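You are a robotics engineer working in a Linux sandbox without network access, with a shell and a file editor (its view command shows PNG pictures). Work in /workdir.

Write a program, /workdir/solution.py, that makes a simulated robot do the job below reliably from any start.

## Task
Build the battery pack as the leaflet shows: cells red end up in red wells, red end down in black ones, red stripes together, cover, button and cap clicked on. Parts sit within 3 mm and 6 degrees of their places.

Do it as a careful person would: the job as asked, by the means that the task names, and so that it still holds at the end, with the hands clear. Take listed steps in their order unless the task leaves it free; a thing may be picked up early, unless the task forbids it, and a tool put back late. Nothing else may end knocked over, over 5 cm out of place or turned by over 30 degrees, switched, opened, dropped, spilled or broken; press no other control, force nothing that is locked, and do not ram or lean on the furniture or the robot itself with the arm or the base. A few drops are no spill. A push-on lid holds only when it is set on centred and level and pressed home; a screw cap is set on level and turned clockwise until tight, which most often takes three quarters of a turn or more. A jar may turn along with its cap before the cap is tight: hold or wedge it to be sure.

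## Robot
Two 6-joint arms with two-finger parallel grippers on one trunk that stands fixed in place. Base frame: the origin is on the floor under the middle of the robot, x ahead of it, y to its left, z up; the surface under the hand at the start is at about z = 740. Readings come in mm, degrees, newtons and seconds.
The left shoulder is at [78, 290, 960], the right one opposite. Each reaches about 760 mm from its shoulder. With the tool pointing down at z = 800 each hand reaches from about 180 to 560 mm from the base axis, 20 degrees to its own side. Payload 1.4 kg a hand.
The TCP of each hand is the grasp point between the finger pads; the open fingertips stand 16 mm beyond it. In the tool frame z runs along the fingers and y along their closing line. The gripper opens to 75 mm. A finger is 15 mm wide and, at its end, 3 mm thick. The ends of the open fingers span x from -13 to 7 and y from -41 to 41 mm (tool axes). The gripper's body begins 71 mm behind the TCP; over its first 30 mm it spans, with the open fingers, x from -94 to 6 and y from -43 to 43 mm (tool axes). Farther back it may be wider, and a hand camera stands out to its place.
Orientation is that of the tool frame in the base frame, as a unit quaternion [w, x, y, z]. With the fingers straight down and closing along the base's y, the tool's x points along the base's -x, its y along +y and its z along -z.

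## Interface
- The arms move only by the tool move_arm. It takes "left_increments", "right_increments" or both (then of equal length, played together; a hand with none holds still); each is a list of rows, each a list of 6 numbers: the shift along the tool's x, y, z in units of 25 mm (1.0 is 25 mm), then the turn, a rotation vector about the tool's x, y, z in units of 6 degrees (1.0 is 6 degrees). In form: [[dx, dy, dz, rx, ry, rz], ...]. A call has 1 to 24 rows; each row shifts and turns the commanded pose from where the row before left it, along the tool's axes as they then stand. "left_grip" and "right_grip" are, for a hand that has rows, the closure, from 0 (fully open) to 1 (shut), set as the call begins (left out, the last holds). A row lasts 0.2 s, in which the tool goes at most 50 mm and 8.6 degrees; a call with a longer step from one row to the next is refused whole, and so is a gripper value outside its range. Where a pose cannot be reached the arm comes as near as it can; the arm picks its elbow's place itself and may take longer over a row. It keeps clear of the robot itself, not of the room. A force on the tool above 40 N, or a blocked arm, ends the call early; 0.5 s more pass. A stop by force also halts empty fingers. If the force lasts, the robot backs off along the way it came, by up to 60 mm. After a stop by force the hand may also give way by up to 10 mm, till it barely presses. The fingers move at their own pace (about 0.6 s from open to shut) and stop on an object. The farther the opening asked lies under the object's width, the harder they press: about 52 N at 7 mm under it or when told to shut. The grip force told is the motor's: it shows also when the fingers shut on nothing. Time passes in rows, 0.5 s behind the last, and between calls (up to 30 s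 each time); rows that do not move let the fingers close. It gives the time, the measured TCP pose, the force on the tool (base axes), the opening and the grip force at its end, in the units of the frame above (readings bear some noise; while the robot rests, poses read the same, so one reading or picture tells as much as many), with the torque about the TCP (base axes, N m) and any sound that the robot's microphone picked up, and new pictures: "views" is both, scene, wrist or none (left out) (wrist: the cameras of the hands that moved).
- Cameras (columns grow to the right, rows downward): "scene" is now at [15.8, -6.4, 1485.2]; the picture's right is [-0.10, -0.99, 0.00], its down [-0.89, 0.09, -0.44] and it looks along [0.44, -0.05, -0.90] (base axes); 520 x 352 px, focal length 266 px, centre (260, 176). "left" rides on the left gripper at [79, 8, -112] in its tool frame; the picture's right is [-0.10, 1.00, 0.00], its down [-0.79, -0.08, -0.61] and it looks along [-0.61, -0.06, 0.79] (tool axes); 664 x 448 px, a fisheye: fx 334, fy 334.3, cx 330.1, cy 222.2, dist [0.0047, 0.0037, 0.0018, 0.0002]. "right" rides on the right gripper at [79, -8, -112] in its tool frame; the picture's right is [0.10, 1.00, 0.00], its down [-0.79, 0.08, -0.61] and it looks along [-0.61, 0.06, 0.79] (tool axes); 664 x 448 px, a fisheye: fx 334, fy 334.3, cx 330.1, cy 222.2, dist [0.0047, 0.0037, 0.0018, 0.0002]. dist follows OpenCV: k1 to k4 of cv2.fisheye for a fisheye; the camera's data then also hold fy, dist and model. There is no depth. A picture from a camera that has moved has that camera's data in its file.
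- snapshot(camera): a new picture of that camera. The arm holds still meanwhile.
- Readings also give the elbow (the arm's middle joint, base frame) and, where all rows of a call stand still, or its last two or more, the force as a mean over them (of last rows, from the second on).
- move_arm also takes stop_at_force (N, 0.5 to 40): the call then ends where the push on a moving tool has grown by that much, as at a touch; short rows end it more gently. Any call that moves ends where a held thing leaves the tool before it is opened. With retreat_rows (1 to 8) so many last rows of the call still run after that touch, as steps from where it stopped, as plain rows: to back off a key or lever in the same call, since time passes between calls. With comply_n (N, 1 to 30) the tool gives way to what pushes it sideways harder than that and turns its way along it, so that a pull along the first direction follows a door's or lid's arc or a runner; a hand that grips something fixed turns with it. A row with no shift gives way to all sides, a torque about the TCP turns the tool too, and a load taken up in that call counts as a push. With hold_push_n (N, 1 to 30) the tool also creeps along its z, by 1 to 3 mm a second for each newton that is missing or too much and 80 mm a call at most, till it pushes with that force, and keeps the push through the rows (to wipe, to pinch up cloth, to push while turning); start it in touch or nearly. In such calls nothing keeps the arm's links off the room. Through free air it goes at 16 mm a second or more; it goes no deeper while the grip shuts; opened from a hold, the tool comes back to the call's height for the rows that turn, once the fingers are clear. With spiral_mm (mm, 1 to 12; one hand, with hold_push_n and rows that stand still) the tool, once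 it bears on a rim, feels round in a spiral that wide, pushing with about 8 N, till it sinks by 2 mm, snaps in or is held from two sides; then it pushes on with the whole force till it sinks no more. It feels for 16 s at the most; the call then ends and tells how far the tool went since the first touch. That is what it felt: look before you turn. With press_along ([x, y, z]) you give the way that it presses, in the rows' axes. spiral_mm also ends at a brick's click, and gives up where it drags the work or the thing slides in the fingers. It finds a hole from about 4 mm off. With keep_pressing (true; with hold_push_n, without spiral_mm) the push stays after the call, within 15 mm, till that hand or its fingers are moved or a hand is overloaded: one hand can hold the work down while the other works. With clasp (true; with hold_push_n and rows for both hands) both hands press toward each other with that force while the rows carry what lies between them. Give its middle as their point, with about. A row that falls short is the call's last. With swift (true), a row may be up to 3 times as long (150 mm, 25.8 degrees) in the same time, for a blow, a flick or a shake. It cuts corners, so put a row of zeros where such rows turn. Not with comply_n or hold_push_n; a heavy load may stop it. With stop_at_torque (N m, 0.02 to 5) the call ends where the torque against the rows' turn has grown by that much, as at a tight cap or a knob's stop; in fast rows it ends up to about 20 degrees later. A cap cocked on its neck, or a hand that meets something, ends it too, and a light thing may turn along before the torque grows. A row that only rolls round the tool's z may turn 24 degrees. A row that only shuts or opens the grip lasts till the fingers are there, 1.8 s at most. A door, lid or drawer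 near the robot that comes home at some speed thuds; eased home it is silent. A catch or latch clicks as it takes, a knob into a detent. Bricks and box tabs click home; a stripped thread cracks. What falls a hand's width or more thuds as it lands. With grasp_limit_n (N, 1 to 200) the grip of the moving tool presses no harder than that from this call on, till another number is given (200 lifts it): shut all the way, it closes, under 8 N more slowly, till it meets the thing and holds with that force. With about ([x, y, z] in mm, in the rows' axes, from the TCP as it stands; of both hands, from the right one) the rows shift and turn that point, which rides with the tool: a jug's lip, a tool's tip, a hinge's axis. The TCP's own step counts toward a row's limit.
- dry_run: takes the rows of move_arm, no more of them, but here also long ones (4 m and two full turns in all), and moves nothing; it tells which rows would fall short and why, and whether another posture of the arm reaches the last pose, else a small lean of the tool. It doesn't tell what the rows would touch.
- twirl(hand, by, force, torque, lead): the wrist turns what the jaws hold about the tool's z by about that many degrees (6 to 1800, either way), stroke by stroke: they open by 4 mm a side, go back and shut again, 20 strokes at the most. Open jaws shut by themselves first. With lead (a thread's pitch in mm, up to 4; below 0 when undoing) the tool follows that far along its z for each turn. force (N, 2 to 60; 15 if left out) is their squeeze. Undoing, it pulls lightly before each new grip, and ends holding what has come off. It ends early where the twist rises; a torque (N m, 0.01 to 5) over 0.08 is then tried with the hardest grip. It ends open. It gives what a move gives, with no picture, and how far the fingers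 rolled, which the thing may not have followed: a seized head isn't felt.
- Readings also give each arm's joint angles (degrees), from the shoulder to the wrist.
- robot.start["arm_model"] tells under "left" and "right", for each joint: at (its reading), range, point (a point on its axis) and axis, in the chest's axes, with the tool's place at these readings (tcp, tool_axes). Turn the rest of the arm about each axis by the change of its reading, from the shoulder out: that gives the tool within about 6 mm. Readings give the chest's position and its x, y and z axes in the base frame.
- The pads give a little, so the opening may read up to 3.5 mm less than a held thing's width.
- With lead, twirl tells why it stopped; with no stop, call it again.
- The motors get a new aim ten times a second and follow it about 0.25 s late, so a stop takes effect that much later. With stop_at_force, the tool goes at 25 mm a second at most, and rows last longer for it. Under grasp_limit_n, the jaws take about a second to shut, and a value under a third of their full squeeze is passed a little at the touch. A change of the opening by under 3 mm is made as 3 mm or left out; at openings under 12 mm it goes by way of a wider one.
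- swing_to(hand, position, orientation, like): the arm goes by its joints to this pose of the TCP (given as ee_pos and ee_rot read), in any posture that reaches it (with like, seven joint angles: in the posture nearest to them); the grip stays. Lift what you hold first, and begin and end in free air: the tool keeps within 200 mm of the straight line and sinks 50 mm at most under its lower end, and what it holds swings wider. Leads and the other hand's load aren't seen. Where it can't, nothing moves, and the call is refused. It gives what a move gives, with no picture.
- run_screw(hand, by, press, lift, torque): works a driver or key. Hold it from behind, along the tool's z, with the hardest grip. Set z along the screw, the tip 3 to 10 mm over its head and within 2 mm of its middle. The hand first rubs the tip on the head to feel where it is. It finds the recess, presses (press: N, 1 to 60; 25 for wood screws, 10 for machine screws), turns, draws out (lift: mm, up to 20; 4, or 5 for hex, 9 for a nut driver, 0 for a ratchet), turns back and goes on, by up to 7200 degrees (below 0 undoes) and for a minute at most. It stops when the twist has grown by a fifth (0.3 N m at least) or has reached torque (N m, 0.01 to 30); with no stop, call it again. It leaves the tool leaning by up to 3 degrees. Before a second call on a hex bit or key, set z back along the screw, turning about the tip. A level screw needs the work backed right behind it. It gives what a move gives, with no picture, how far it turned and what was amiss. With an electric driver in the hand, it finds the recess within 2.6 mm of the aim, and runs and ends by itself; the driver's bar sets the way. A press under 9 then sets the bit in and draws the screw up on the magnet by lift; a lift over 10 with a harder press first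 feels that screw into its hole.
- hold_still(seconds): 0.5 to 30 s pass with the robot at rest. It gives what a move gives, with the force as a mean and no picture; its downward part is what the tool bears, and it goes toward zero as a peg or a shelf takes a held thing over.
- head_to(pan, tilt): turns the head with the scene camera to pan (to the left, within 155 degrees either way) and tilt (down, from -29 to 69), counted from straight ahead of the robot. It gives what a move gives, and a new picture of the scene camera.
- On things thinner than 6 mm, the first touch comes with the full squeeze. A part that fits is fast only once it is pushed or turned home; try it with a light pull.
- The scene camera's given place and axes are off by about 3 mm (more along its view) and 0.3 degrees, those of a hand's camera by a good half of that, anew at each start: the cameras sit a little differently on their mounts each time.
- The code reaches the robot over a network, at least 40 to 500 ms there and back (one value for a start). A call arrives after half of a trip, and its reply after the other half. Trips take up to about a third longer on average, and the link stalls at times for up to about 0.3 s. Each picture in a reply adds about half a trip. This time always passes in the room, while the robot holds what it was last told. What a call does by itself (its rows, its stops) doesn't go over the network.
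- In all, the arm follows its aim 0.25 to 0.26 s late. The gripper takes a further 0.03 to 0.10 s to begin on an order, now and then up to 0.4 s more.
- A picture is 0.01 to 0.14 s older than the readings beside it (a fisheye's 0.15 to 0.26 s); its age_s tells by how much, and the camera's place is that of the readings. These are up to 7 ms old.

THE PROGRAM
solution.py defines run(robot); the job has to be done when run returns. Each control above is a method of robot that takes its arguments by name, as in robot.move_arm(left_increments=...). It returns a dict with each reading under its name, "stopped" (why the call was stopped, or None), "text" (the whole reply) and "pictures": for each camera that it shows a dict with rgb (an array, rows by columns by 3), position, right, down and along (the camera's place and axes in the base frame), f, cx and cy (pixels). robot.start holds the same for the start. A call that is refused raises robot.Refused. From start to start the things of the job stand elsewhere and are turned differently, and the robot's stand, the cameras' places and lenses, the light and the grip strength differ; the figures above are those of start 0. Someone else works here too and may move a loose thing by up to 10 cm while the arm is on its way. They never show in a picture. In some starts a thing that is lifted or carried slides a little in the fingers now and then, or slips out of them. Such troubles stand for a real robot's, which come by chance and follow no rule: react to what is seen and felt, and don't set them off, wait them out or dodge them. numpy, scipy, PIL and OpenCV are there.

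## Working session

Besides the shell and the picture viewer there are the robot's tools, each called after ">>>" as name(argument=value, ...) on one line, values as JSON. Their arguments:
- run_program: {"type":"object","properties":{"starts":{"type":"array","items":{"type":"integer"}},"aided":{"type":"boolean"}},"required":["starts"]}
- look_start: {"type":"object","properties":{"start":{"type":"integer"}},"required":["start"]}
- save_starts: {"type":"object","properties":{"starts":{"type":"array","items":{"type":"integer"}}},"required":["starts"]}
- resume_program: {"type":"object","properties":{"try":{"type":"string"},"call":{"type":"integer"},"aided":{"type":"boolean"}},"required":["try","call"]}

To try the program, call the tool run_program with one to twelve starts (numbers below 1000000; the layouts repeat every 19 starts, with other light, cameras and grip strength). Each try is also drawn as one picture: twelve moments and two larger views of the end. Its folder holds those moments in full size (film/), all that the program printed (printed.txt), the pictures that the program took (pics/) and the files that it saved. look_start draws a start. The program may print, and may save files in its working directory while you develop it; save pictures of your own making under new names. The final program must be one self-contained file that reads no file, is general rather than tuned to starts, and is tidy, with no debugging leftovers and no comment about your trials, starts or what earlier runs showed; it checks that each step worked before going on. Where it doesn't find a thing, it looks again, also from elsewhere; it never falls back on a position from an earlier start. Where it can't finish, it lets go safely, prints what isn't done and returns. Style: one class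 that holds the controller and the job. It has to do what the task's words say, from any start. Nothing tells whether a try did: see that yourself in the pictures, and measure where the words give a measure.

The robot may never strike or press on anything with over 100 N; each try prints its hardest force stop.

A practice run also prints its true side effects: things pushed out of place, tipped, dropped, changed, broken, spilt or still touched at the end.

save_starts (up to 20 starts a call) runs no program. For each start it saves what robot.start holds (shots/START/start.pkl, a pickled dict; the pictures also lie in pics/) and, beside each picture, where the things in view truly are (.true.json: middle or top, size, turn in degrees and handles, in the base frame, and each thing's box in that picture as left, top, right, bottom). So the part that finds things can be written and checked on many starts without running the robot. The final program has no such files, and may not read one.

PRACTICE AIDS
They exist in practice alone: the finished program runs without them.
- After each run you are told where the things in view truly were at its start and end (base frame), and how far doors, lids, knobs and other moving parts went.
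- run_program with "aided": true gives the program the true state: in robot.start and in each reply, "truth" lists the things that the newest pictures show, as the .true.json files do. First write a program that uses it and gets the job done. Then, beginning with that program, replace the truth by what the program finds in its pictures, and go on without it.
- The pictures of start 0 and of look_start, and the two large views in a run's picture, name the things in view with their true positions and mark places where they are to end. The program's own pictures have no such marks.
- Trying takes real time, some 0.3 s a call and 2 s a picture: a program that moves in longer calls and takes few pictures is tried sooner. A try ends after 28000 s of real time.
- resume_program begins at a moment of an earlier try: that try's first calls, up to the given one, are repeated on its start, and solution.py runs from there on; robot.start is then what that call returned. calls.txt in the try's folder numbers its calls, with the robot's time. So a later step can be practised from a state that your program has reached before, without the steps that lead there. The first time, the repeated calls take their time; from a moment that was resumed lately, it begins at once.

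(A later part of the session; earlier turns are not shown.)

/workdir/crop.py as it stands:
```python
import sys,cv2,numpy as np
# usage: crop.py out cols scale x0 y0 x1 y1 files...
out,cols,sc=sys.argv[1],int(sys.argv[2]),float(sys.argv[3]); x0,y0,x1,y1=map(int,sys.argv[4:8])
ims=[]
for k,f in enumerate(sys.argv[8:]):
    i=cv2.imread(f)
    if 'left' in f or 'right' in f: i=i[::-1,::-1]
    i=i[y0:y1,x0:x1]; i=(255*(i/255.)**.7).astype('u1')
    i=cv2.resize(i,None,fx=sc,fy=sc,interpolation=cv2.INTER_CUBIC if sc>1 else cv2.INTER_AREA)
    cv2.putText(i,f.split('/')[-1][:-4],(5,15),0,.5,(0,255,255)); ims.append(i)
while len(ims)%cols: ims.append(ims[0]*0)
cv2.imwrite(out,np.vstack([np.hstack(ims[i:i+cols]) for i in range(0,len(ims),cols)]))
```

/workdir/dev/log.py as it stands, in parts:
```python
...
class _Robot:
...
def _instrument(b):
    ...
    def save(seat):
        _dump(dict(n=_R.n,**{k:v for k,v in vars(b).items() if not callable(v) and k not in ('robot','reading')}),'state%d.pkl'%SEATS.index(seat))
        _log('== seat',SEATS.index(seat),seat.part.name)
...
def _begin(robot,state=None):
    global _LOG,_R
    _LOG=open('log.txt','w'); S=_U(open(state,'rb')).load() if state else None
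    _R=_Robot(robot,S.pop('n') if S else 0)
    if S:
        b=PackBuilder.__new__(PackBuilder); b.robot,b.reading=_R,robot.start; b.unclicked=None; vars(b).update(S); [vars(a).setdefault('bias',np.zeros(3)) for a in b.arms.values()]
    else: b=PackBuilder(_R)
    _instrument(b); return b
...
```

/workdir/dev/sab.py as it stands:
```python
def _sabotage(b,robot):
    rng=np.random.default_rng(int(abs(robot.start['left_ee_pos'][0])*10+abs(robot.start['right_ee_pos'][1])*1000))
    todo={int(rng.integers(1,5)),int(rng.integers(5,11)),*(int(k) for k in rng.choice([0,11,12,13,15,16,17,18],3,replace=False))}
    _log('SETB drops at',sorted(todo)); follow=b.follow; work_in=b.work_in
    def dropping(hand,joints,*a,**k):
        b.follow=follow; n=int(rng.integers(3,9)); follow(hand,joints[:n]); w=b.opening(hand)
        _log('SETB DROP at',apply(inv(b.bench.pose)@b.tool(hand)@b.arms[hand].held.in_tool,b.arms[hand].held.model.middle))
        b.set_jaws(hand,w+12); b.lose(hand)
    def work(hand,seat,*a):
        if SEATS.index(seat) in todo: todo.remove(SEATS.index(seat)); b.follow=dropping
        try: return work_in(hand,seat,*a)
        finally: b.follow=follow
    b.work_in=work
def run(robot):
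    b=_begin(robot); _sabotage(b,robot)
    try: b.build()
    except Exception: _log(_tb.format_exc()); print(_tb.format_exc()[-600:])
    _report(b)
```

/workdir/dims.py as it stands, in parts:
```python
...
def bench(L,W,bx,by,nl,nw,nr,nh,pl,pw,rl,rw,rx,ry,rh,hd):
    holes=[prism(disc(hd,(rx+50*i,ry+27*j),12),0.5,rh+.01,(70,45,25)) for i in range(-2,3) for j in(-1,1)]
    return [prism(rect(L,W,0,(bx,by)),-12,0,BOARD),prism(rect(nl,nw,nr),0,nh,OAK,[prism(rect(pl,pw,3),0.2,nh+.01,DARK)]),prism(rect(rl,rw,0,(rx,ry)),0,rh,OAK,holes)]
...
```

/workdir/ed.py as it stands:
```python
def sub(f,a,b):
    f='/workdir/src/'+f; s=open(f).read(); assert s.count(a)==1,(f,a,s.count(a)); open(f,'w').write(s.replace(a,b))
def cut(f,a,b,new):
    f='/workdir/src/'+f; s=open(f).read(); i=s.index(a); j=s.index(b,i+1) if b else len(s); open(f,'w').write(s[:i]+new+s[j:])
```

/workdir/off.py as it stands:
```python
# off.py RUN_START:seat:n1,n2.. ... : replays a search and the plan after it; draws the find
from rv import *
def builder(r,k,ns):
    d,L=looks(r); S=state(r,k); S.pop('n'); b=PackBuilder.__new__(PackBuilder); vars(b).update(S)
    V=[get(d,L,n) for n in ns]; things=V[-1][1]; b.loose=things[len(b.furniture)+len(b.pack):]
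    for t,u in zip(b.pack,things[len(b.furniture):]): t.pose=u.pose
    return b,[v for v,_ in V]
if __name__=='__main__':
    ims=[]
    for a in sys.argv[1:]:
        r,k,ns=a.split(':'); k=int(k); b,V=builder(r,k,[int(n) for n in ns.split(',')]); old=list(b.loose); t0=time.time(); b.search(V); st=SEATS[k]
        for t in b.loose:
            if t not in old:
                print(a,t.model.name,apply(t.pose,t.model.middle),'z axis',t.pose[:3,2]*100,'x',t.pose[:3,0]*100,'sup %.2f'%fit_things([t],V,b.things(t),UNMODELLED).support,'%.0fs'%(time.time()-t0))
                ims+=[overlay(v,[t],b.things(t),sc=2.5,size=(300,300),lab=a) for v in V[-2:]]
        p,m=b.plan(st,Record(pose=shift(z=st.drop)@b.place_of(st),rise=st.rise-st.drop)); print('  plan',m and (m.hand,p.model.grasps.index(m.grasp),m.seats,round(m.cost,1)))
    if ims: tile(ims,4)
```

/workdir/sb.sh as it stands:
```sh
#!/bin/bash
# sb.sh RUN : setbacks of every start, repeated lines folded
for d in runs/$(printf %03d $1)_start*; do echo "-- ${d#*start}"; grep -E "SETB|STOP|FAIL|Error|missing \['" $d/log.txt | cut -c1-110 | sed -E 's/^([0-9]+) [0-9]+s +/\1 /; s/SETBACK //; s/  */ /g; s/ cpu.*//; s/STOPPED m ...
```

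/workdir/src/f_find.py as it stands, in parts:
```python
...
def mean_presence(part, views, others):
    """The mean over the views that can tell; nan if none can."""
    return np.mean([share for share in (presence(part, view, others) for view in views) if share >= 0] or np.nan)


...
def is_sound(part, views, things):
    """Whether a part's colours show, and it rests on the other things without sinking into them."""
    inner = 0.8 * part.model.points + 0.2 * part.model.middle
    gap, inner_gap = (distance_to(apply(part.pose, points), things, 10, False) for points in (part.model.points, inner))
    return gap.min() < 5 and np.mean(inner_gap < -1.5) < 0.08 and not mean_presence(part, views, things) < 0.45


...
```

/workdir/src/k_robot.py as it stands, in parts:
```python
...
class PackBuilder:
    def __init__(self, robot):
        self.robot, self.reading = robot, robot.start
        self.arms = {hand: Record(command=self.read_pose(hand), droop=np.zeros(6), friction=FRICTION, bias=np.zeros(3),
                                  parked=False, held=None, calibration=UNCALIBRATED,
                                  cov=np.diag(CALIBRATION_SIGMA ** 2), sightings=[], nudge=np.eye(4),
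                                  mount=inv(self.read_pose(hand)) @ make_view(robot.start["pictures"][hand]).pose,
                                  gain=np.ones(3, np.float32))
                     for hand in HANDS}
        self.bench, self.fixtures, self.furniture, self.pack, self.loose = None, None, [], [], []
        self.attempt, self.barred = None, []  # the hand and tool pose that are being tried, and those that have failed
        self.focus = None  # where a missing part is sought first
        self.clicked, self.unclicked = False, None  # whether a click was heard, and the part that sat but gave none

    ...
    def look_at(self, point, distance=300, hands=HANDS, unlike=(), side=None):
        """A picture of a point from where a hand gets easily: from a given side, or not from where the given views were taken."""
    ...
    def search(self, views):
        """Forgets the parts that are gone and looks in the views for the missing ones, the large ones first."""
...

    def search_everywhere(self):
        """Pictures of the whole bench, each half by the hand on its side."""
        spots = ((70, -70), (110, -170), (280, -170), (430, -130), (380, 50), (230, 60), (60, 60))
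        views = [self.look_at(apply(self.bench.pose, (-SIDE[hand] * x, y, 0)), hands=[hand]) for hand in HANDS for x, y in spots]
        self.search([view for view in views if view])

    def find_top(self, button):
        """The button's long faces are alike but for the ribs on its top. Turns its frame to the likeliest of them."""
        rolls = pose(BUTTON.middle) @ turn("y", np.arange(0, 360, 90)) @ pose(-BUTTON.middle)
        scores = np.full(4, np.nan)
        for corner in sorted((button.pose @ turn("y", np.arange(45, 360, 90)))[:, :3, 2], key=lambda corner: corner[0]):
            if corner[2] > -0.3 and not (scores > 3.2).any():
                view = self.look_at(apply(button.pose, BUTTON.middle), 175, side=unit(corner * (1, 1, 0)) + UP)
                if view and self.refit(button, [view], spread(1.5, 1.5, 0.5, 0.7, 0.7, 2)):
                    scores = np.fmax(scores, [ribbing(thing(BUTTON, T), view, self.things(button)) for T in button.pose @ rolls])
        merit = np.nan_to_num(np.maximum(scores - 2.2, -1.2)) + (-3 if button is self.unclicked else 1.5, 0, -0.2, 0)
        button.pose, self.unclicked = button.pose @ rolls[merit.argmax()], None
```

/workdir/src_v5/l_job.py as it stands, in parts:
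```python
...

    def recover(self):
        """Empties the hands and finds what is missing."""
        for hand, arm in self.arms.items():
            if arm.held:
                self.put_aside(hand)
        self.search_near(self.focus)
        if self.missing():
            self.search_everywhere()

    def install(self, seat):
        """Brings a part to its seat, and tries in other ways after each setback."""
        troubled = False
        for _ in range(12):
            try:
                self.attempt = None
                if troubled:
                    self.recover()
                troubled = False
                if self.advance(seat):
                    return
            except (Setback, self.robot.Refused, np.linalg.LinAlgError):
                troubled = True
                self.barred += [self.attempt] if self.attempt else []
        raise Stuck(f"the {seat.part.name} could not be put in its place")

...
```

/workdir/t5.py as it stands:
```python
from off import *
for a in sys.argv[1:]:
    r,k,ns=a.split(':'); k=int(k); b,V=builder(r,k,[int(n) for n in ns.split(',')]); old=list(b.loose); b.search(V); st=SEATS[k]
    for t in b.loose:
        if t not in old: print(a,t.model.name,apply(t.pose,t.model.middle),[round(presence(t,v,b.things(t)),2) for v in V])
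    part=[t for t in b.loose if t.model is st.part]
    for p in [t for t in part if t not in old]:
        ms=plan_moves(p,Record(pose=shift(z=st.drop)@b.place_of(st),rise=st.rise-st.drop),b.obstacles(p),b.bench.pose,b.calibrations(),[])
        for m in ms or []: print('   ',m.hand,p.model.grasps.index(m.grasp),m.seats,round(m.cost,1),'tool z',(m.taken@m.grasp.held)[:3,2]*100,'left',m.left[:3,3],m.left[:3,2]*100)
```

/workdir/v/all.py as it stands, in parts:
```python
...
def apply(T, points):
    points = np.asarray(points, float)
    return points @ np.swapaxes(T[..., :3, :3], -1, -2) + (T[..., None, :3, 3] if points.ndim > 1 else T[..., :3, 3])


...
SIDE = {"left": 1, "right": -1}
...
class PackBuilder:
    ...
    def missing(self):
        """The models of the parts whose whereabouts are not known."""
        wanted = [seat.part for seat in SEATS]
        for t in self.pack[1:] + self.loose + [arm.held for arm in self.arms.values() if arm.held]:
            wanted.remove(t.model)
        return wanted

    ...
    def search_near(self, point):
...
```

```bash
cd /workdir && python t5.py 25_50:12:235,236; python off.py 25_50:12:235,236
```

```text
25_50:12:235,236 narrow bus bar [368.9  50.8 760. ] [nan, np.float64(0.55)]
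25_50:12:235,236 narrow bus bar [368.9  50.8 760. ] z axis [100.   -1.5   0. ] x [   0.    0. -100.] sup 0.74 6s
  plan None
```

View /workdir/v/a.png

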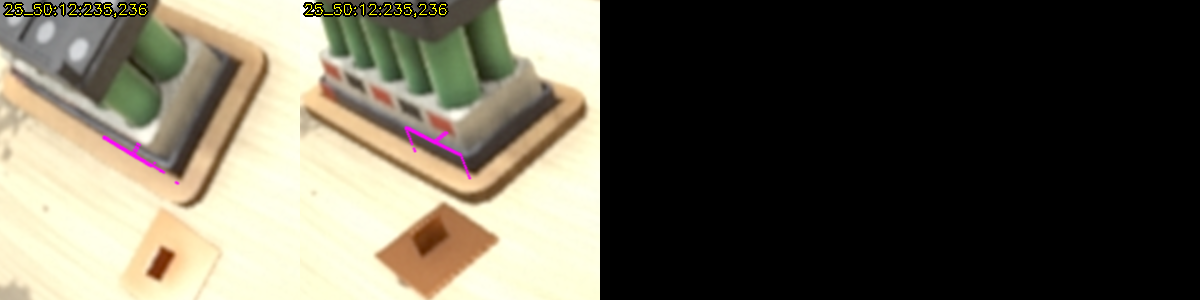

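```bash
cd /workdir && python - <<'E'
from ed import *
sub('f_find.py','not mean_presence(part, views, things) < 0.45','not mean_presence(part, views, things) < 0.6')
sub('l_job.py','''    def recover(self):
        """Empties the hands and finds what is missing."""''','''    def recover(self, near_first):
        """Empties the hands and finds what is missing."""''')
sub('l_job.py','''        self.search_near(self.focus)
        if self.missing():''','''        if near_first:
            self.search_near(self.focus)
        if self.missing():''')
sub('l_job.py','''        for _ in range(12):
            try:
                self.attempt = None
                if troubled:
                    self.recover()''','''        for count in range(1, 13):
            try:
                self.attempt = None
                if troubled:
                    self.recover(near_first=count % 4 > 0)''')
E
./build.sh; python off.py 25_50:12:235,236; python m.py v/b.png 4 0.62 $(for s in 58 59 60 62 63 65 66 68 70 72 75; do ls runs/026_start$s/film/11_*; done) 
```

```text
2001 solution.py
  plan None
```

```bash
cd /workdir && python crop.py v/b.png 4 1.0 0 600 640 1000 $(for s in 58 59 60 62; do ls runs/026_start$s/film.png; done); python - <<'E'
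from PIL import Image
import glob
ims=[]
for s in (58,59,60,62,63,65,66,68,70,72,75):
    f=sorted(glob.glob(f'/workdir/runs/026_start{s}/film/11_*'))[0]; im=Image.open(f); print(im.size)
    w,h=im.size; ims.append(im.crop((int(w*.3),int(h*.2),int(w*.7),int(h*.62))).resize((400,280),Image.LANCZOS))
o=Image.new('RGB',(1600,840))
for i,m in enumerate(ims): o.paste(m,(i%4*400,i//4*280))
o.save('/workdir/v/b.png')
E
```

```text
(640, 400)
(640, 400)
(640, 400)
(640, 400)
(640, 400)
(640, 400)
(640, 400)
(640, 400)
(640, 400)
(640, 400)
(640, 400)
```

View /workdir/v/b.png

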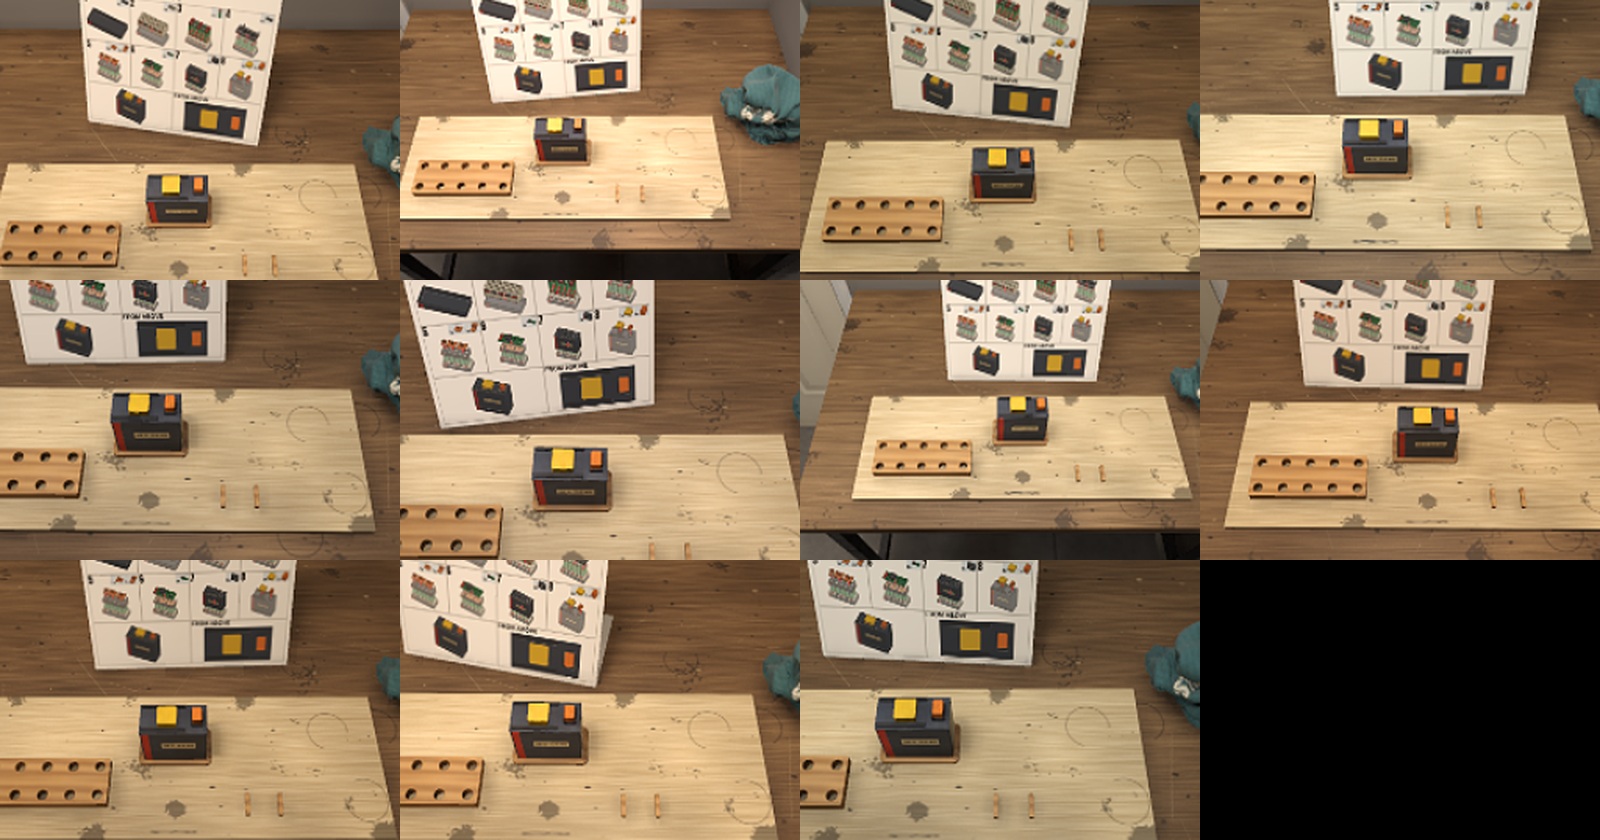

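```bash
cd /workdir && python - <<'E'
from ed import *
cut('k_robot.py','    def search_everywhere(self):','    def find_top(','''    def search_everywhere(self):
        """Pictures of the whole bench, each half by the hand on its side, and from other angles than last time."""
        spots = ((70, -70), (110, -170), (280, -170), (430, -130), (380, 50), (230, 60), (60, 60))
        views = [self.look_at(apply(self.bench.pose, (-SIDE[hand] * x, y, 0)), hands=[hand], unlike=self.survey)
                 for hand in HANDS for x, y in spots]
        self.survey = [view for view in views if view]
        self.search(self.survey)

''')
sub('k_robot.py','''        self.focus = None  # where a missing part is sought first
''','''        self.focus, self.survey = None, []  # where a missing part is sought first, and the last views of the whole bench
''')
E
sed -i "s/k not in ('robot','reading')/k not in ('robot','reading','survey')/; s/b.unclicked=None;/b.unclicked=None; b.survey=[];/" dev/log.py
./build.sh dev/log.py dev/sab.py
```

```text
2133 solution.py
```

>>> run_program(starts=[76,77,78,80,82,83,84,86,88,90,92,93], aided=true)

```text
start 76: the program ran to its end; ended at 1069 s after 338 calls; force stops 0; side effects: none; picture: runs/027_start76/film.png
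truly, at the start (base frame, mm): cell cradle middle [415.0, 82.0, 764.0], turned -69.0 degrees; lithium cell middle [243.0, 83.0, 784.0], turned -112.0 degrees; lithium cell middle [338.0, 84.0, 784.0], turned -90.0 degrees; lithium cell middle [284.0, 134.0, 784.0], turned -90.0 degrees; lithium cell middle [338.0, 134.0, 784.0], turned -90.0 degrees; lithium cell middle [284.0, 184.0, 784.0], turned -90.0 degrees; lithium cell middle [338.0, 184.0, 784.0], turned -90.0 degrees; lithium cell middle [284.0, 234.0, 784.0], turned -90.0 degrees; lithium cell middle [392.0, 232.0, 784.0], turned 177.0 degrees; lithium cell middle [279.0, 322.0, 784.0], turned -103.0 degrees; lithium cell middle [338.0, 284.0, 784.0], turned -90.0 degrees; contact carrier middle [368.0, -423.0, 767.0], turned 94.0 degrees; narrow bus bar middle [454.0, -124.0, 759.0], turned -172.0 degrees; wide bus bar middle [529.0, -396.0, 747.0], turned -144.0 degrees; wide bus bar middle [359.0, -297.0, 759.0], turned -54.0 degrees; circuit board middle [271.0, -221.0, 770.0], turned -90.0 degrees
truly, at the end (base frame, mm): cell cradle middle [386.0, -57.0, 767.0], turned -90.0 degrees; lithium cell middle [375.0, -14.0, 789.0], turned 100.0 degrees; lithium cell middle [396.0, -14.0, 789.0], turned 93.0 degrees; contact carrier middle [386.0, -57.0, 828.0], turned -90.0 degrees; narrow bus bar middle [385.0, -14.0, 831.0], turned -89.0 degrees; circuit board middle [386.0, -57.0, 847.0], turned -90.0 degrees; pack cover middle [386.0, -56.0, 811.0], turned -90.0 degrees; latch button middle [386.0, -98.0, 857.0], turned 90.0 degrees; terminal cap middle [386.0, -45.0, 855.0], turned 90.0 degrees; pack bottom shell middle [386.0, -56.0, 759.0], turned -90.0 degrees; battery parts board middle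 [356.0, -56.0, 755.0], turned -90.0 degrees; teal t-shirt middle [514.0, -602.0, 784.0], its own corners (two of the hem, then the upper outer ends) [[522.0, -696.0, 743.0], [495.0, -591.0, 742.0], [642.0, -683.0, 752.0], [454.0, -671.0, 741.0]], the middle of its top edge [545.0, -492.0, 744.0], 12% lying open
END with 19

start 77: the program ran to its end; ended at 1685 s after 481 calls; force stops 0; side effects: none; picture: runs/027_start77/film.png
truly, at the start (base frame, mm): cell cradle middle [189.0, 378.0, 759.0], turned 90.0 degrees; lithium cell middle [188.0, 138.0, 772.0], turned -107.0 degrees; lithium cell middle [338.0, 184.0, 784.0], turned -90.0 degrees; lithium cell middle [284.0, 234.0, 784.0], turned -90.0 degrees; lithium cell middle [338.0, 234.0, 784.0], turned -90.0 degrees; lithium cell middle [284.0, 284.0, 784.0], turned -90.0 degrees; lithium cell middle [418.0, 289.0, 784.0], turned 145.0 degrees; lithium cell middle [284.0, 334.0, 784.0], turned -90.0 degrees; lithium cell middle [338.0, 334.0, 784.0], turned -90.0 degrees; lithium cell middle [284.0, 429.0, 784.0], turned -139.0 degrees; lithium cell middle [338.0, 384.0, 784.0], turned -90.0 degrees; contact carrier middle [466.0, -209.0, 767.0], turned 18.0 degrees; narrow bus bar middle [344.0, -338.0, 759.0], turned -168.0 degrees; wide bus bar middle [331.0, -273.0, 759.0], turned -1.0 degrees; wide bus bar middle [338.0, -185.0, 759.0], turned 31.0 degrees; circuit board middle [271.0, -121.0, 770.0], turned -90.0 degrees
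truly, at the end (base frame, mm): cell cradle middle [386.0, 45.0, 767.0], turned -90.0 degrees; lithium cell middle [375.0, 88.0, 789.0], turned -146.0 degrees; lithium cell middle [397.0, 88.0, 789.0], turned -173.0 degrees; contact carrier middle [386.0, 45.0, 828.0], turned -90.0 degrees; circuit board middle [386.0, 45.0, 847.0], turned -90.0 degrees; pack cover middle [387.0, 44.0, 811.0], turned -90.0 degrees; latch button middle [387.0, 2.0, 857.0], turned 91.0 degrees; terminal cap middle [386.0, 55.0, 855.0], turned 0.0 degrees; teal t-shirt middle [513.0, -502.0, 784.0], its own corners (two of the hem, then the upper outer ends) [[521.0, -596.0, 743.0], [494.0, -492.0, 742.0], [642.0, -583.0, 752.0], [454.0, -571.0, 741.0]], the middle of its top edge [545.0, -392.0, 744.0], 12% lying open; battery parts board middle [356.0, 44.0, 755.0], turned -90.0 degrees
END with 19

start 78: the program ran to its end; ended at 1265 s after 402 calls; force stops 0; side effects: none; picture: runs/027_start78/film.png
truly, at the start (base frame, mm): cell cradle middle [562.0, 344.0, 764.0], turned 127.0 degrees; lithium cell middle [434.0, 234.0, 784.0], turned -90.0 degrees; lithium cell middle [488.0, 234.0, 784.0], turned -90.0 degrees; lithium cell middle [434.0, 284.0, 784.0], turned -90.0 degrees; lithium cell middle [488.0, 284.0, 784.0], turned -90.0 degrees; lithium cell middle [434.0, 334.0, 784.0], turned -90.0 degrees; lithium cell middle [488.0, 334.0, 784.0], turned -90.0 degrees; lithium cell middle [434.0, 384.0, 784.0], turned -90.0 degrees; lithium cell middle [488.0, 384.0, 784.0], turned -90.0 degrees; lithium cell middle [366.0, 507.0, 772.0], turned 150.0 degrees; lithium cell middle [488.0, 434.0, 784.0], turned -90.0 degrees; contact carrier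 middle [620.0, 21.0, 767.0], turned 78.0 degrees; narrow bus bar middle [544.0, -134.0, 759.0], turned 138.0 degrees; wide bus bar middle [598.0, -77.0, 759.0], turned 65.0 degrees; wide bus bar middle [476.0, -171.0, 759.0], turned -113.0 degrees; circuit board middle [421.0, -71.0, 770.0], turned -90.0 degrees
truly, at the end (base frame, mm): circuit board middle [535.0, 94.0, 847.0], turned -90.0 degrees; pack cover middle [536.0, 94.0, 811.0], turned -89.0 degrees; latch button middle [536.0, 52.0, 857.0], turned 90.0 degrees; terminal cap middle [535.0, 105.0, 855.0], turned -89.0 degrees
END with 19

start 80: the program ran to its end; ended at 1009 s after 358 calls; force stops 0; side effects: none; picture: runs/027_start80/film.png
truly, at the start (base frame, mm): cell cradle middle [464.0, -22.0, 764.0], turned -77.0 degrees; lithium cell middle [284.0, 84.0, 784.0], turned -90.0 degrees; lithium cell middle [338.0, 84.0, 784.0], turned -90.0 degrees; lithium cell middle [284.0, 134.0, 784.0], turned -90.0 degrees; lithium cell middle [366.0, 129.0, 784.0], turned -63.0 degrees; lithium cell middle [284.0, 184.0, 784.0], turned -90.0 degrees; lithium cell middle [338.0, 184.0, 784.0], turned -90.0 degrees; lithium cell middle [284.0, 234.0, 784.0], turned -90.0 degrees; lithium cell middle [422.0, 231.0, 784.0], turned -28.0 degrees; lithium cell middle [288.0, 370.0, 772.0], turned 131.0 degrees; lithium cell middle [338.0, 284.0, 784.0], turned -90.0 degrees; contact carrier middle [354.0, -439.0, 767.0], turned -88.0 degrees; narrow bus bar middle [533.0, -295.0, 747.0], turned 91.0 degrees; wide bus bar middle [291.0, -120.0, 759.0], turned -159.0 degrees; wide bus bar middle [465.0, -184.0, 759.0], turned -91.0 degrees; circuit board middle [271.0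, -221.0, 770.0], turned -90.0 degrees
truly, at the end (base frame, mm): cell cradle middle [385.0, -57.0, 767.0], turned -90.0 degrees; lithium cell middle [375.0, -13.0, 789.0], turned 101.0 degrees; lithium cell middle [396.0, -13.0, 789.0], turned -118.0 degrees; contact carrier middle [385.0, -56.0, 828.0], turned -90.0 degrees; narrow bus bar middle [386.0, -13.0, 831.0], turned 90.0 degrees; wide bus bar middle [385.0, -88.0, 831.0], turned -89.0 degrees; wide bus bar middle [386.0, -44.0, 831.0], turned 91.0 degrees; circuit board middle [385.0, -56.0, 847.0], turned -90.0 degrees; pack cover middle [386.0, -56.0, 811.0], turned -90.0 degrees; latch button middle [386.0, -98.0, 857.0], turned 90.0 degrees; terminal cap middle [386.0, -45.0, 855.0], turned -89.0 degrees; pack bottom shell middle [386.0, -56.0, 759.0], turned -90.0 degrees; teal t-shirt middle [513.0, -602.0, 784.0], its own corners (two of the hem, then the upper outer ends) [[521.0, -696.0, 743.0], [494.0, -592.0, 742.0], [642.0, -683.0, 752.0], [454.0, -671.0, 741.0]], the middle of its top edge [545.0, -492.0, 744.0], 12% lying open; battery parts board middle [356.0, -56.0, 755.0], turned -90.0 degrees
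END with 19

start 82: the program ran to its end; ended at 994 s after 352 calls; force stops 0; side effects: none; picture: runs/027_start82/film.png
truly, at the start (base frame, mm): cell cradle middle [508.0, 279.0, 764.0], turned -80.0 degrees; lithium cell middle [289.0, 197.0, 772.0], turned 110.0 degrees; lithium cell middle [438.0, 234.0, 784.0], turned -90.0 degrees; lithium cell middle [384.0, 284.0, 784.0], turned -90.0 degrees; lithium cell middle [438.0, 284.0, 784.0], turned -90.0 degrees; lithium cell middle [314.0, 316.0, 784.0], turned -94.0 degrees; lithium cell middle [438.0, 334.0, 784.0], turned -90.0 degrees; lithium cell middle [384.0, 384.0, 784.0], turned -90.0 degrees; lithium cell middle [489.0, 387.0, 784.0], turned -7.0 degrees; lithium cell middle [353.0, 506.0, 772.0], turned 48.0 degrees; lithium cell middle [438.0, 434.0, 784.0], turned -90.0 degrees; contact carrier middle [563.0, -95.0, 767.0], turned -169.0 degrees; narrow bus bar middle [493.0, -8.0, 759.0], turned 125.0 degrees; wide bus bar middle [483.0, -313.0, 756.0], turned -175.0 degrees; wide bus bar middle [467.0, -208.0, 759.0], turned -90.0 degrees; circuit board middle [371.0, -71.0, 770.0], turned -90.0 degrees
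truly, at the end (base frame, mm): cell cradle middle [486.0, 94.0, 767.0], turned -90.0 degrees; lithium cell middle [476.0, 137.0, 789.0], turned 89.0 degrees; lithium cell middle [476.0, 73.0, 789.0], turned -120.0 degrees; lithium cell middle [476.0, 51.0, 789.0], turned -87.0 degrees; lithium cell middle [497.0, 94.0, 789.0], turned 176.0 degrees; lithium cell middle [497.0, 73.0, 789.0], turned 170.0 degrees; lithium cell middle [476.0, 94.0, 789.0], turned -67.0 degrees; lithium cell middle [497.0, 51.0, 789.0], turned -17.0 degrees; lithium cell middle [476.0, 116.0, 789.0], turned -159.0 degrees; contact carrier middle [487.0, 95.0, 828.0], turned -90.0 degrees; narrow bus bar middle [487.0, 137.0, 831.0], turned 91.0 degrees; wide bus bar middle [487.0, 63.0, 831.0], turned -89.0 degrees; wide bus bar middle [487.0, 106.0, 831.0], turned -89.0 degrees; circuit board middle [487.0, 94.0, 847.0], turned -89.0 degrees; pack cover middle [332.0, 48.0, 780.0], turned -92.0 degrees; latch button middle [461.0, -152.0, 760.0], turned 51.0 degrees
Stopped: the cover could not be put in its place. Not in place: cover, button, cap
END with 16

start 83: the program ran to its end; ended at 1146 s after 388 calls; force stops 0; side effects: none; picture: runs/027_start83/film.png
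truly, at the start (base frame, mm): cell cradle middle [265.0, 31.0, 764.0], turned 108.0 degrees; lithium cell middle [334.0, 134.0, 784.0], turned -90.0 degrees; lithium cell middle [388.0, 134.0, 784.0], turned -90.0 degrees; lithium cell middle [334.0, 184.0, 784.0], turned -90.0 degrees; lithium cell middle [388.0, 184.0, 784.0], turned -90.0 degrees; lithium cell middle [237.0, 209.0, 772.0], turned -177.0 degrees; lithium cell middle [416.0, 220.0, 784.0], turned -30.0 degrees; lithium cell middle [334.0, 284.0, 784.0], turned -90.0 degrees; lithium cell middle [449.0, 287.0, 784.0], turned 162.0 degrees; lithium cell middle [346.0, 437.0, 749.0], turned 180.0 degrees; lithium cell middle [388.0, 334.0, 784.0], turned -90.0 degrees; contact carrier middle [504.0, -149.0, 767.0], turned 83.0 degrees; narrow bus bar middle [444.0, -107.0, 759.0], turned -178.0 degrees; wide bus bar middle [414.0, -196.0, 759.0], turned -90.0 degrees; wide bus bar middle [431.0, -285.0, 759.0], turned 86.0 degrees; circuit board middle [321.0, -171.0, 770.0], turned -90.0 degrees
truly, at the end (base frame, mm): cell cradle middle [437.0, -5.0, 767.0], turned 90.0 degrees; lithium cell middle [426.0, -27.0, 789.0], turned -118.0 degrees; lithium cell middle [426.0, -5.0, 789.0], turned 130.0 degrees; lithium cell middle [426.0, -48.0, 789.0], turned -9.0 degrees; lithium cell middle [427.0, 38.0, 789.0], turned 168.0 degrees; lithium cell middle [426.0, 16.0, 789.0], turned -150.0 degrees; contact carrier middle [437.0, -5.0, 828.0], turned -90.0 degrees; wide bus bar middle [437.0, 6.0, 831.0], turned -90.0 degrees; wide bus bar middle [437.0, -36.0, 831.0], turned -90.0 degrees; circuit board middle [437.0, -5.0, 847.0], turned -90.0 degrees; pack cover middle [437.0, -5.0, 811.0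], turned -90.0 degrees; latch button middle [437.0, -47.0, 857.0], turned -90.0 degrees; terminal cap middle [437.0, 6.0, 855.0], turned 0.0 degrees
END with 19

start 84: the program ran to its end; ended at 1018 s after 374 calls; force stops 0; side effects: none; picture: runs/027_start84/film.png
truly, at the start (base frame, mm): cell cradle middle [444.0, 280.0, 764.0], turned -60.0 degrees; lithium cell middle [284.0, 184.0, 784.0], turned -90.0 degrees; lithium cell middle [338.0, 184.0, 784.0], turned -90.0 degrees; lithium cell middle [284.0, 234.0, 784.0], turned -90.0 degrees; lithium cell middle [338.0, 234.0, 784.0], turned -90.0 degrees; lithium cell middle [284.0, 284.0, 784.0], turned -90.0 degrees; lithium cell middle [338.0, 284.0, 784.0], turned -90.0 degrees; lithium cell middle [284.0, 334.0, 784.0], turned -90.0 degrees; lithium cell middle [338.0, 334.0, 784.0], turned -90.0 degrees; lithium cell middle [287.0, 483.0, 772.0], turned -123.0 degrees; lithium cell middle [338.0, 384.0, 784.0], turned -90.0 degrees; contact carrier middle [271.0, -389.0, 761.0], turned -9.0 degrees; narrow bus bar middle [438.0, -140.0, 759.0], turned -150.0 degrees; wide bus bar middle [347.0, -258.0, 759.0], turned 102.0 degrees; wide bus bar middle [256.0, -275.0, 759.0], turned -149.0 degrees; circuit board middle [271.0, -121.0, 770.0], turned -90.0 degrees
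truly, at the end (base frame, mm): cell cradle middle [387.0, 45.0, 767.0], turned -90.0 degrees; lithium cell middle [376.0, 45.0, 789.0], turned -109.0 degrees; lithium cell middle [376.0, 24.0, 789.0], turned -116.0 degrees; lithium cell middle [376.0, 88.0, 789.0], turned -153.0 degrees; lithium cell middle [376.0, 2.0, 789.0], turned -98.0 degrees; lithium cell middle [376.0, 67.0, 789.0], turned 178.0 degrees; lithium cell middle [397.0, 2.0, 789.0], turned -146.0 degrees; contact carrier middle [387.0, 46.0, 828.0], turned -90.0 degrees; wide bus bar middle [388.0, 56.0, 831.0], turned -90.0 degrees; wide bus bar middle [387.0, 13.0, 831.0], turned -89.0 degrees; circuit board middle [387.0, 46.0, 847.0], turned -90.0 degrees; pack cover middle [386.0, 45.0, 811.0], turned -90.0 degrees; latch button middle [387.0, 3.0, 857.0], turned 90.0 degrees; terminal cap middle [386.0, 56.0, 855.0], turned 0.0 degrees; teal t-shirt middle [514.0, -502.0, 784.0], its own corners (two of the hem, then the upper outer ends) [[522.0, -596.0, 743.0], [495.0, -491.0, 742.0], [642.0, -583.0, 752.0], [454.0, -571.0, 741.0]], the middle of its top edge [545.0, -392.0, 744.0], 12% lying open; battery parts board middle [356.0, 44.0, 755.0], turned -90.0 degrees
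END with 19

start 86: the program ran to its end; ended at 1877 s after 475 calls; force stops 0; side effects: none; picture: runs/027_start86/film.png
truly, at the start (base frame, mm): cell cradle middle [450.0, 338.0, 764.0], turned -15.0 degrees; lithium cell middle [246.0, 221.0, 784.0], turned 151.0 degrees; lithium cell middle [338.0, 234.0, 784.0], turned -90.0 degrees; lithium cell middle [284.0, 284.0, 784.0], turned -90.0 degrees; lithium cell middle [338.0, 284.0, 784.0], turned -90.0 degrees; lithium cell middle [284.0, 334.0, 784.0], turned -90.0 degrees; lithium cell middle [338.0, 334.0, 784.0], turned -90.0 degrees; lithium cell middle [284.0, 384.0, 784.0], turned -90.0 degrees; lithium cell middle [338.0, 384.0, 784.0], turned -90.0 degrees; lithium cell middle [250.0, 466.0, 784.0], turned -95.0 degrees; lithium cell middle [338.0, 434.0, 784.0], turned -90.0 degrees; contact carrier middle [530.0, -202.0, 761.0], turned -102.0 degrees; narrow bus bar middle [362.0, -245.0, 759.0], turned -89.0 degrees; wide bus bar middle [300.0, -242.0, 759.0], turned 94.0 degrees; wide bus bar middle [509.0, -34.0, 755.0], turned -177.0 degrees; circuit board middle [271.0, -71.0, 770.0], turned -90.0 degrees
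truly, at the end (base frame, mm): cell cradle middle [385.0, 95.0, 767.0], turned -90.0 degrees; lithium cell middle [374.0, 116.0, 789.0], turned -66.0 degrees; lithium cell middle [374.0, 74.0, 789.0], turned -115.0 degrees; lithium cell middle [768.0, 547.0, 749.0], turned 38.0 degrees; lithium cell middle [396.0, 52.0, 789.0], turned -119.0 degrees; lithium cell middle [396.0, 138.0, 789.0], turned 173.0 degrees; lithium cell middle [395.0, 95.0, 789.0], turned 168.0 degrees; lithium cell middle [396.0, 73.0, 789.0], turned 162.0 degrees; lithium cell middle [374.0, 52.0, 789.0], turned -102.0 degrees; lithium cell middle [374.0, 95.0, 789.0], turned 175.0 degrees; lithium cell middle [395.0, 117.0, 789.0], turned 147.0 degrees; contact carrier middle [530.0, -202.0, 761.0], turned -102.0 degrees; narrow bus bar middle [362.0, -245.0, 759.0], turned -89.0 degrees; wide bus bar middle [300.0, -242.0, 759.0], turned 95.0 degrees; wide bus bar middle [510.0, -34.0, 755.0], turned -180.0 degrees; circuit board middle [271.0, -71.0, 770.0], turned -90.0 degrees
Stopped: the cell could not be put in its place. Not in place: cell, contact carrier, narrow bus bar, wide bus bar, wide bus bar, circuit board, cover, button, cap
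END with 10

start 88: the program ran to its end; ended at 1158 s after 347 calls; force stops 0; side effects: none; picture: runs/027_start88/film.png
truly, at the start (base frame, mm): cell cradle middle [205.0, 416.0, 763.0], turned 119.0 degrees; lithium cell middle [284.0, 234.0, 784.0], turned -90.0 degrees; lithium cell middle [338.0, 234.0, 784.0], turned -90.0 degrees; lithium cell middle [284.0, 284.0, 784.0], turned -90.0 degrees; lithium cell middle [394.0, 278.0, 784.0], turned 30.0 degrees; lithium cell middle [284.0, 334.0, 784.0], turned -90.0 degrees; lithium cell middle [385.0, 330.0, 784.0], turned -174.0 degrees; lithium cell middle [284.0, 384.0, 784.0], turned -90.0 degrees; lithium cell middle [433.0, 393.0, 784.0], turned -1.0 degrees; lithium cell middle [315.0, 511.0, 772.0], turned 148.0 degrees; lithium cell middle [338.0, 434.0, 784.0], turned -90.0 degrees; contact carrier middle [456.0, -51.0, 767.0], turned 51.0 degrees; narrow bus bar middle [377.0, -289.0, 759.0], turned 157.0 degrees; wide bus bar middle [324.0, 25.0, 759.0], turned 175.0 degrees; wide bus bar middle [344.0, -234.0, 759.0], turned -5.0 degrees; circuit board middle [271.0, -71.0, 770.0], turned -90.0 degrees
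truly, at the end (base frame, mm): pack cover middle [386.0, 94.0, 811.0], turned -90.0 degrees; latch button middle [386.0, 52.0, 857.0], turned -90.0 degrees; terminal cap middle [386.0, 105.0, 855.0], turned -90.0 degrees; battery parts board middle [356.0, 94.0, 755.0], turned -90.0 degrees; teal t-shirt middle [514.0, -452.0, 784.0], its own corners (two of the hem, then the upper outer ends) [[522.0, -546.0, 743.0], [495.0, -441.0, 742.0], [642.0, -533.0, 752.0], [454.0, -521.0, 741.0]], the middle of its top edge [545.0, -342.0, 744.0], 12% lying open; pack bottom shell middle [386.0, 94.0, 759.0], turned -90.0 degrees
END with 19

start 90: the program ran to its end; ended at 1150 s after 378 calls; force stops 0; side effects: none; picture: runs/027_start90/film.png
truly, at the start (base frame, mm): cell cradle middle [629.0, 252.0, 764.0], turned -104.0 degrees; lithium cell middle [334.0, 237.0, 772.0], turned -11.0 degrees; lithium cell middle [488.0, 284.0, 784.0], turned -90.0 degrees; lithium cell middle [434.0, 334.0, 784.0], turned -90.0 degrees; lithium cell middle [488.0, 334.0, 784.0], turned -90.0 degrees; lithium cell middle [434.0, 384.0, 784.0], turned -90.0 degrees; lithium cell middle [537.0, 392.0, 784.0], turned 167.0 degrees; lithium cell middle [434.0, 434.0, 784.0], turned -90.0 degrees; lithium cell middle [488.0, 434.0, 784.0], turned -90.0 degrees; lithium cell middle [376.0, 478.0, 784.0], turned 24.0 degrees; lithium cell middle [488.0, 484.0, 784.0], turned -90.0 degrees; contact carrier middle [601.0, -21.0, 767.0], turned -90.0 degrees; narrow bus bar middle [504.0, -26.0, 759.0], turned -19.0 degrees; wide bus bar middle [531.0, -210.0, 759.0], turned -16.0 degrees; wide bus bar middle [490.0, -84.0, 759.0], turned 153.0 degrees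; circuit board middle [421.0, -21.0, 770.0], turned -90.0 degrees
truly, at the end (base frame, mm): pack cover middle [536.0, 144.0, 811.0], turned -89.0 degrees; latch button middle [537.0, 102.0, 857.0], turned 91.0 degrees; terminal cap middle [536.0, 155.0, 855.0], turned -179.0 degrees; battery parts board middle [506.0, 144.0, 755.0], turned -90.0 degrees
END with 19

start 92: the program ran to its end; ended at 1020 s after 341 calls; force stops 0; side effects: none; picture: runs/027_start92/film.png
truly, at the start (base frame, mm): cell cradle middle [501.0, 334.0, 764.0], turned -90.0 degrees; lithium cell middle [334.0, 284.0, 784.0], turned -90.0 degrees; lithium cell middle [388.0, 284.0, 784.0], turned -90.0 degrees; lithium cell middle [334.0, 334.0, 784.0], turned -90.0 degrees; lithium cell middle [421.0, 341.0, 784.0], turned -116.0 degrees; lithium cell middle [274.0, 367.0, 784.0], turned 161.0 degrees; lithium cell middle [388.0, 384.0, 784.0], turned -90.0 degrees; lithium cell middle [334.0, 434.0, 784.0], turned -90.0 degrees; lithium cell middle [388.0, 434.0, 784.0], turned -90.0 degrees; lithium cell middle [363.0, 555.0, 772.0], turned -107.0 degrees; lithium cell middle [388.0, 484.0, 784.0], turned -90.0 degrees; contact carrier middle [501.0, -21.0, 767.0], turned -90.0 degrees; narrow bus bar middle [538.0, 80.0, 759.0], turned 70.0 degrees; wide bus bar middle [291.0, -273.0, 754.0], turned 53.0 degrees; wide bus bar middle [399.0, -223.0, 759.0], turned -116.0 degrees; circuit board middle [321.0, -21.0, 770.0], turned -90.0 degrees
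truly, at the end (base frame, mm): pack cover middle [436.0, 144.0, 811.0], turned -90.0 degrees; latch button middle [436.0, 102.0, 857.0], turned -90.0 degrees; terminal cap middle [436.0, 155.0, 855.0], turned 180.0 degrees; battery parts board middle [406.0, 144.0, 755.0], turned -90.0 degrees; pack bottom shell middle [436.0, 144.0, 759.0], turned -90.0 degrees; teal t-shirt middle [564.0, -402.0, 784.0], its own corners (two of the hem, then the upper outer ends) [[572.0, -496.0, 743.0], [545.0, -391.0, 742.0], [692.0, -483.0, 752.0], [504.0, -471.0, 741.0]], the middle of its top edge [595.0, -292.0, 744.0], 12% lying open
END with 19

start 93: the program ran to its end; ended at 1188 s after 383 calls; force stops 0; side effects: none; picture: runs/027_start93/film.png
truly, at the start (base frame, mm): cell cradle middle [490.0, 204.0, 764.0], turned -93.0 degrees; lithium cell middle [334.0, 84.0, 784.0], turned -90.0 degrees; lithium cell middle [388.0, 84.0, 784.0], turned -90.0 degrees; lithium cell middle [334.0, 134.0, 784.0], turned -90.0 degrees; lithium cell middle [388.0, 134.0, 784.0], turned -90.0 degrees; lithium cell middle [301.0, 171.0, 784.0], turned -83.0 degrees; lithium cell middle [388.0, 184.0, 784.0], turned -90.0 degrees; lithium cell middle [334.0, 234.0, 784.0], turned -90.0 degrees; lithium cell middle [388.0, 234.0, 784.0], turned -90.0 degrees; lithium cell middle [296.0, 288.0, 784.0], turned -78.0 degrees; lithium cell middle [388.0, 284.0, 784.0], turned -90.0 degrees; contact carrier middle [539.0, -136.0, 767.0], turned -75.0 degrees; narrow bus bar middle [478.0, -255.0, 759.0], turned -155.0 degrees; wide bus bar middle [474.0, -313.0, 759.0], turned 29.0 degrees; wide bus bar middle [356.0, -359.0, 759.0], turned -131.0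 degrees; circuit board middle [321.0, -221.0, 770.0], turned -90.0 degrees
truly, at the end (base frame, mm): cell cradle middle [436.0, -57.0, 767.0], turned -90.0 degrees; lithium cell middle [425.0, -14.0, 789.0], turned 12.0 degrees; lithium cell middle [447.0, -78.0, 789.0], turned -54.0 degrees; lithium cell middle [447.0, -35.0, 789.0], turned -55.0 degrees; lithium cell middle [447.0, -57.0, 789.0], turned -158.0 degrees; lithium cell middle [425.0, -100.0, 789.0], turned -131.0 degrees; lithium cell middle [447.0, -100.0, 789.0], turned -123.0 degrees; lithium cell middle [425.0, -35.0, 789.0], turned -122.0 degrees; lithium cell middle [447.0, -14.0, 789.0], turned -176.0 degrees; lithium cell middle [425.0, -57.0, 789.0], turned -101.0 degrees; lithium cell middle [425.0, -79.0, 789.0], turned -140.0 degrees; contact carrier middle [435.0, -57.0, 828.0], turned -90.0 degrees; narrow bus bar middle [436.0, -13.0, 831.0], turned -90.0 degrees; wide bus bar middle [435.0, -45.0, 831.0], turned 90.0 degrees; wide bus bar middle [436.0, -89.0, 831.0], turned -89.0 degrees; circuit board middle [435.0, -57.0, 847.0], turned -90.0 degrees
END with 19
```

```bash
cd /workdir; ./sb.sh 27 | sed -E 's/DROP at \[[^]]*\]; //g; s/drops at [^;]*; //'
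```

```text
-- 76
0 SETB 78 SETB 79 the cell slipped out; 117 SETB 118 the cell slipped out; 190 SETB 191 the contact carrier slipped out; 252 SETB 253 the circuit board slipped out; 267 the circuit board did not stay as it was set down; 288 SETB 289 the cover slipped out; 
-- 77
0 SETB 26 SETB 27 the cradle slipped out; 36 the cradle slipped out; 38 search: missing ['cradle']; 39 search: missing ['cradle']; 44 row 7 (left hand): the held thing left the tool; 101 the cradle does not go in; 144 the cradle does not go in; 151 the cradle is not where it was; 183 SETB 184 the cell slipped out; 267 SETB 268 the cell slipped out; 284 the cell does not sit in its place; 374 SETB 375 the wide bus bar slipped out; 464 SETB 465 the cap slipped out; 
-- 78
0 SETB 63 SETB 64 the cell slipped out; 122 SETB 123 the cell slipped out; 203 SETB 204 the contact carrier slipped out; 266 SETB 267 the wide bus bar slipped out; 313 SETB 314 the circuit board slipped out; 377 row 11 (right hand): the arm was blocked (hand on something outside); th; 
-- 80
0 SETB 62 SETB 63 the cell slipped out; 113 SETB 114 the cell slipped out; 209 SETB 210 the narrow bus bar slipped out; 239 the wide bus bar is not where it was; 259 the wide bus bar does not sit in its place; 280 SETB 281 the circuit board slipped out; 323 SETB 324 the button slipped out; 
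-- 82
0 SETB 76 SETB 77 the cell slipped out; 159 SETB 160 the cell slipped out; 247 SETB 248 the circuit board slipped out; 281 SETB 282 the cover slipped out; 286 STOP SHORT ["right hand out of reach, approached as far as the arm can: row 23 (row 23: the arm would; 288 STOP SHORT ["right hand out of reach, approached as far as the arm can: row 7 (row 7: the arm would m; 290 STOP SHORT ["right hand out of reach, approached as far as the arm can: row 7 (row 7: the arm would m; 291 TRAVEL FAILED right; 291 the arm did not get there; 292 STOP SHORT ["right hand out of reach, approached as far as the arm can: row 6 (row 6: the arm would m; 294 STOP SHORT ["right hand out of reach, approached as far as the arm can: row 6 (row 6: the arm would m; 296 STOP SHORT ["right hand out of reach, approached as far as the arm can: row 9 (row 9: the arm would m; 297 TRAVEL FAILED right; 297 the arm did not get there; 298 STOP SHORT ["right hand out of reach, approached as far as the arm can: row 14 (row 14: the arm would; 311 row 20 (left hand): the arm was blocked (arm near the robot's body); the ; 311 STOP SHORT ["left hand out of reach, approached as far as the arm can: row 20 (row 20: the arm would ; 313 STOP SHORT ["left hand out of reach, approached as far as the arm can: row 4 (row 4: the arm would me; 315 STOP SHORT ["left hand out of reach, approached as far as the arm can: row 4 (row 4: the arm would me; 316 TRAVEL FAILED left; 319 STOP SHORT ["right hand out of reach, approached as far as the arm can: row 2 (row 2: the arm would m; 321 STOP SHORT ["right hand out of reach, approached as far as the arm can: row 4 (row 4: the arm would m; 323 STOP SHORT ["right hand out of reach, approached as far as the arm can: row 4 (row 4: the arm would m; 327 STOP SHORT ["left hand out of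 reach, approached as far as the arm can: row 20 (row 20: the arm would ; 332 TRAVEL FAILED left; 334 STOP SHORT ["right hand out of reach, approached as far as the arm can: row 23 (row 23: the arm would; 340 STOP SHORT ["right hand out of reach, approached as far as the arm can: row 21 (row 21: the arm would; 346 STOP SHORT ["right hand out of reach, approached as far as the arm can: row 22 (row 22: the arm would; 348 STOP SHORT ["right hand out of reach, approached as far as the arm can: row 5 (row 5: the arm would m; 351 the cover could not be put in its place; 
-- 83
0 SETB 75 SETB 76 the cell slipped out; 78 search: missing ['cell']; 79 search: missing ['cell']; 110 SETB 111 the cell slipped out; 254 SETB 255 the wide bus bar slipped out; 264 the jaws missed the wide bus bar; 298 SETB 299 the circuit board slipped out; 314 the circuit board did not stay as it was set down; 358 SETB 359 the button slipped out; 
-- 84
0 SETB 38 SETB 39 the cell slipped out; 110 TRAVEL FAILED left; 110 the arm did not get there; 182 SETB 183 the cell slipped out; 215 SETB 216 the narrow bus bar slipped out; 231 the narrow bus bar does not sit in its place; 257 SETB 258 the wide bus bar slipped out; 292 SETB 293 the circuit board slipped out; 
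-- 86
0 SETB 26 SETB 27 the cradle slipped out; 58 SETB 59 the cell slipped out; 159 SETB 160 the cell slipped out; 162 search: missing ['cell']; 163 search: missing ['cell']; 204 the cell does not sit in its place; 233 the cell does not sit in its place; 267 no cell can be taken; 286 no cell can be taken; 474 the cell could not be put in its place; 
-- 88
0 SETB 39 SETB 40 the cell slipped out; 146 SETB 147 the cell slipped out; 172 the cell does not sit in its place; 228 SETB 229 the wide bus bar slipped out; 263 SETB 264 the circuit board slipped out; 286 SETB 287 the cover slipped out; 
-- 90
0 SETB 26 SETB 27 the cradle slipped out; 57 SETB 58 the cell slipped out; 104 SETB 105 the cell slipped out; 108 the cell is not where it was; 219 the narrow bus bar does not sit in its place; 238 SETB 239 the wide bus bar slipped out; 242 search: missing ['cap']; 243 search: missing ['cap']; 290 SETB 291 the circuit board slipped out; 
-- 92
0 SETB 77 SETB 78 the cell slipped out; 135 SETB 136 the cell slipped out; 152 STOP SHORT ["left hand out of reach, approached as far as the arm can: row 12 (row 12: the arm would ; 154 STOP SHORT ["left hand out of reach, approached as far as the arm can: row 10 (row 10: the arm would ; 245 SETB 246 the circuit board slipped out; 277 SETB 278 the cover slipped out; 321 SETB 322 the cap slipped out; 
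-- 93
0 SETB 26 SETB 27 the cradle slipped out; 49 SETB 50 the cell slipped out; 136 SETB 137 the cell slipped out; 178 STOP SHORT ["right hand out of reach, approached as far as the arm can: row 6 (row 6: the arm would m; 180 STOP SHORT ["right hand out of reach, approached as far as the arm can: row 10 (row 10: the arm would; 182 STOP SHORT ["right hand out of reach, approached as far as the arm can: row 10 (row 10: the arm would; 183 TRAVEL FAILED right; 183 the arm did not get there; 189 TRAVEL FAILED right; 189 the arm did not get there; 198 the jaws missed the cell; 257 SETB 258 the narrow bus bar slipped out; 293 the wide bus bar is not where it was; 366 SETB 367 the cap slipped out; 
```

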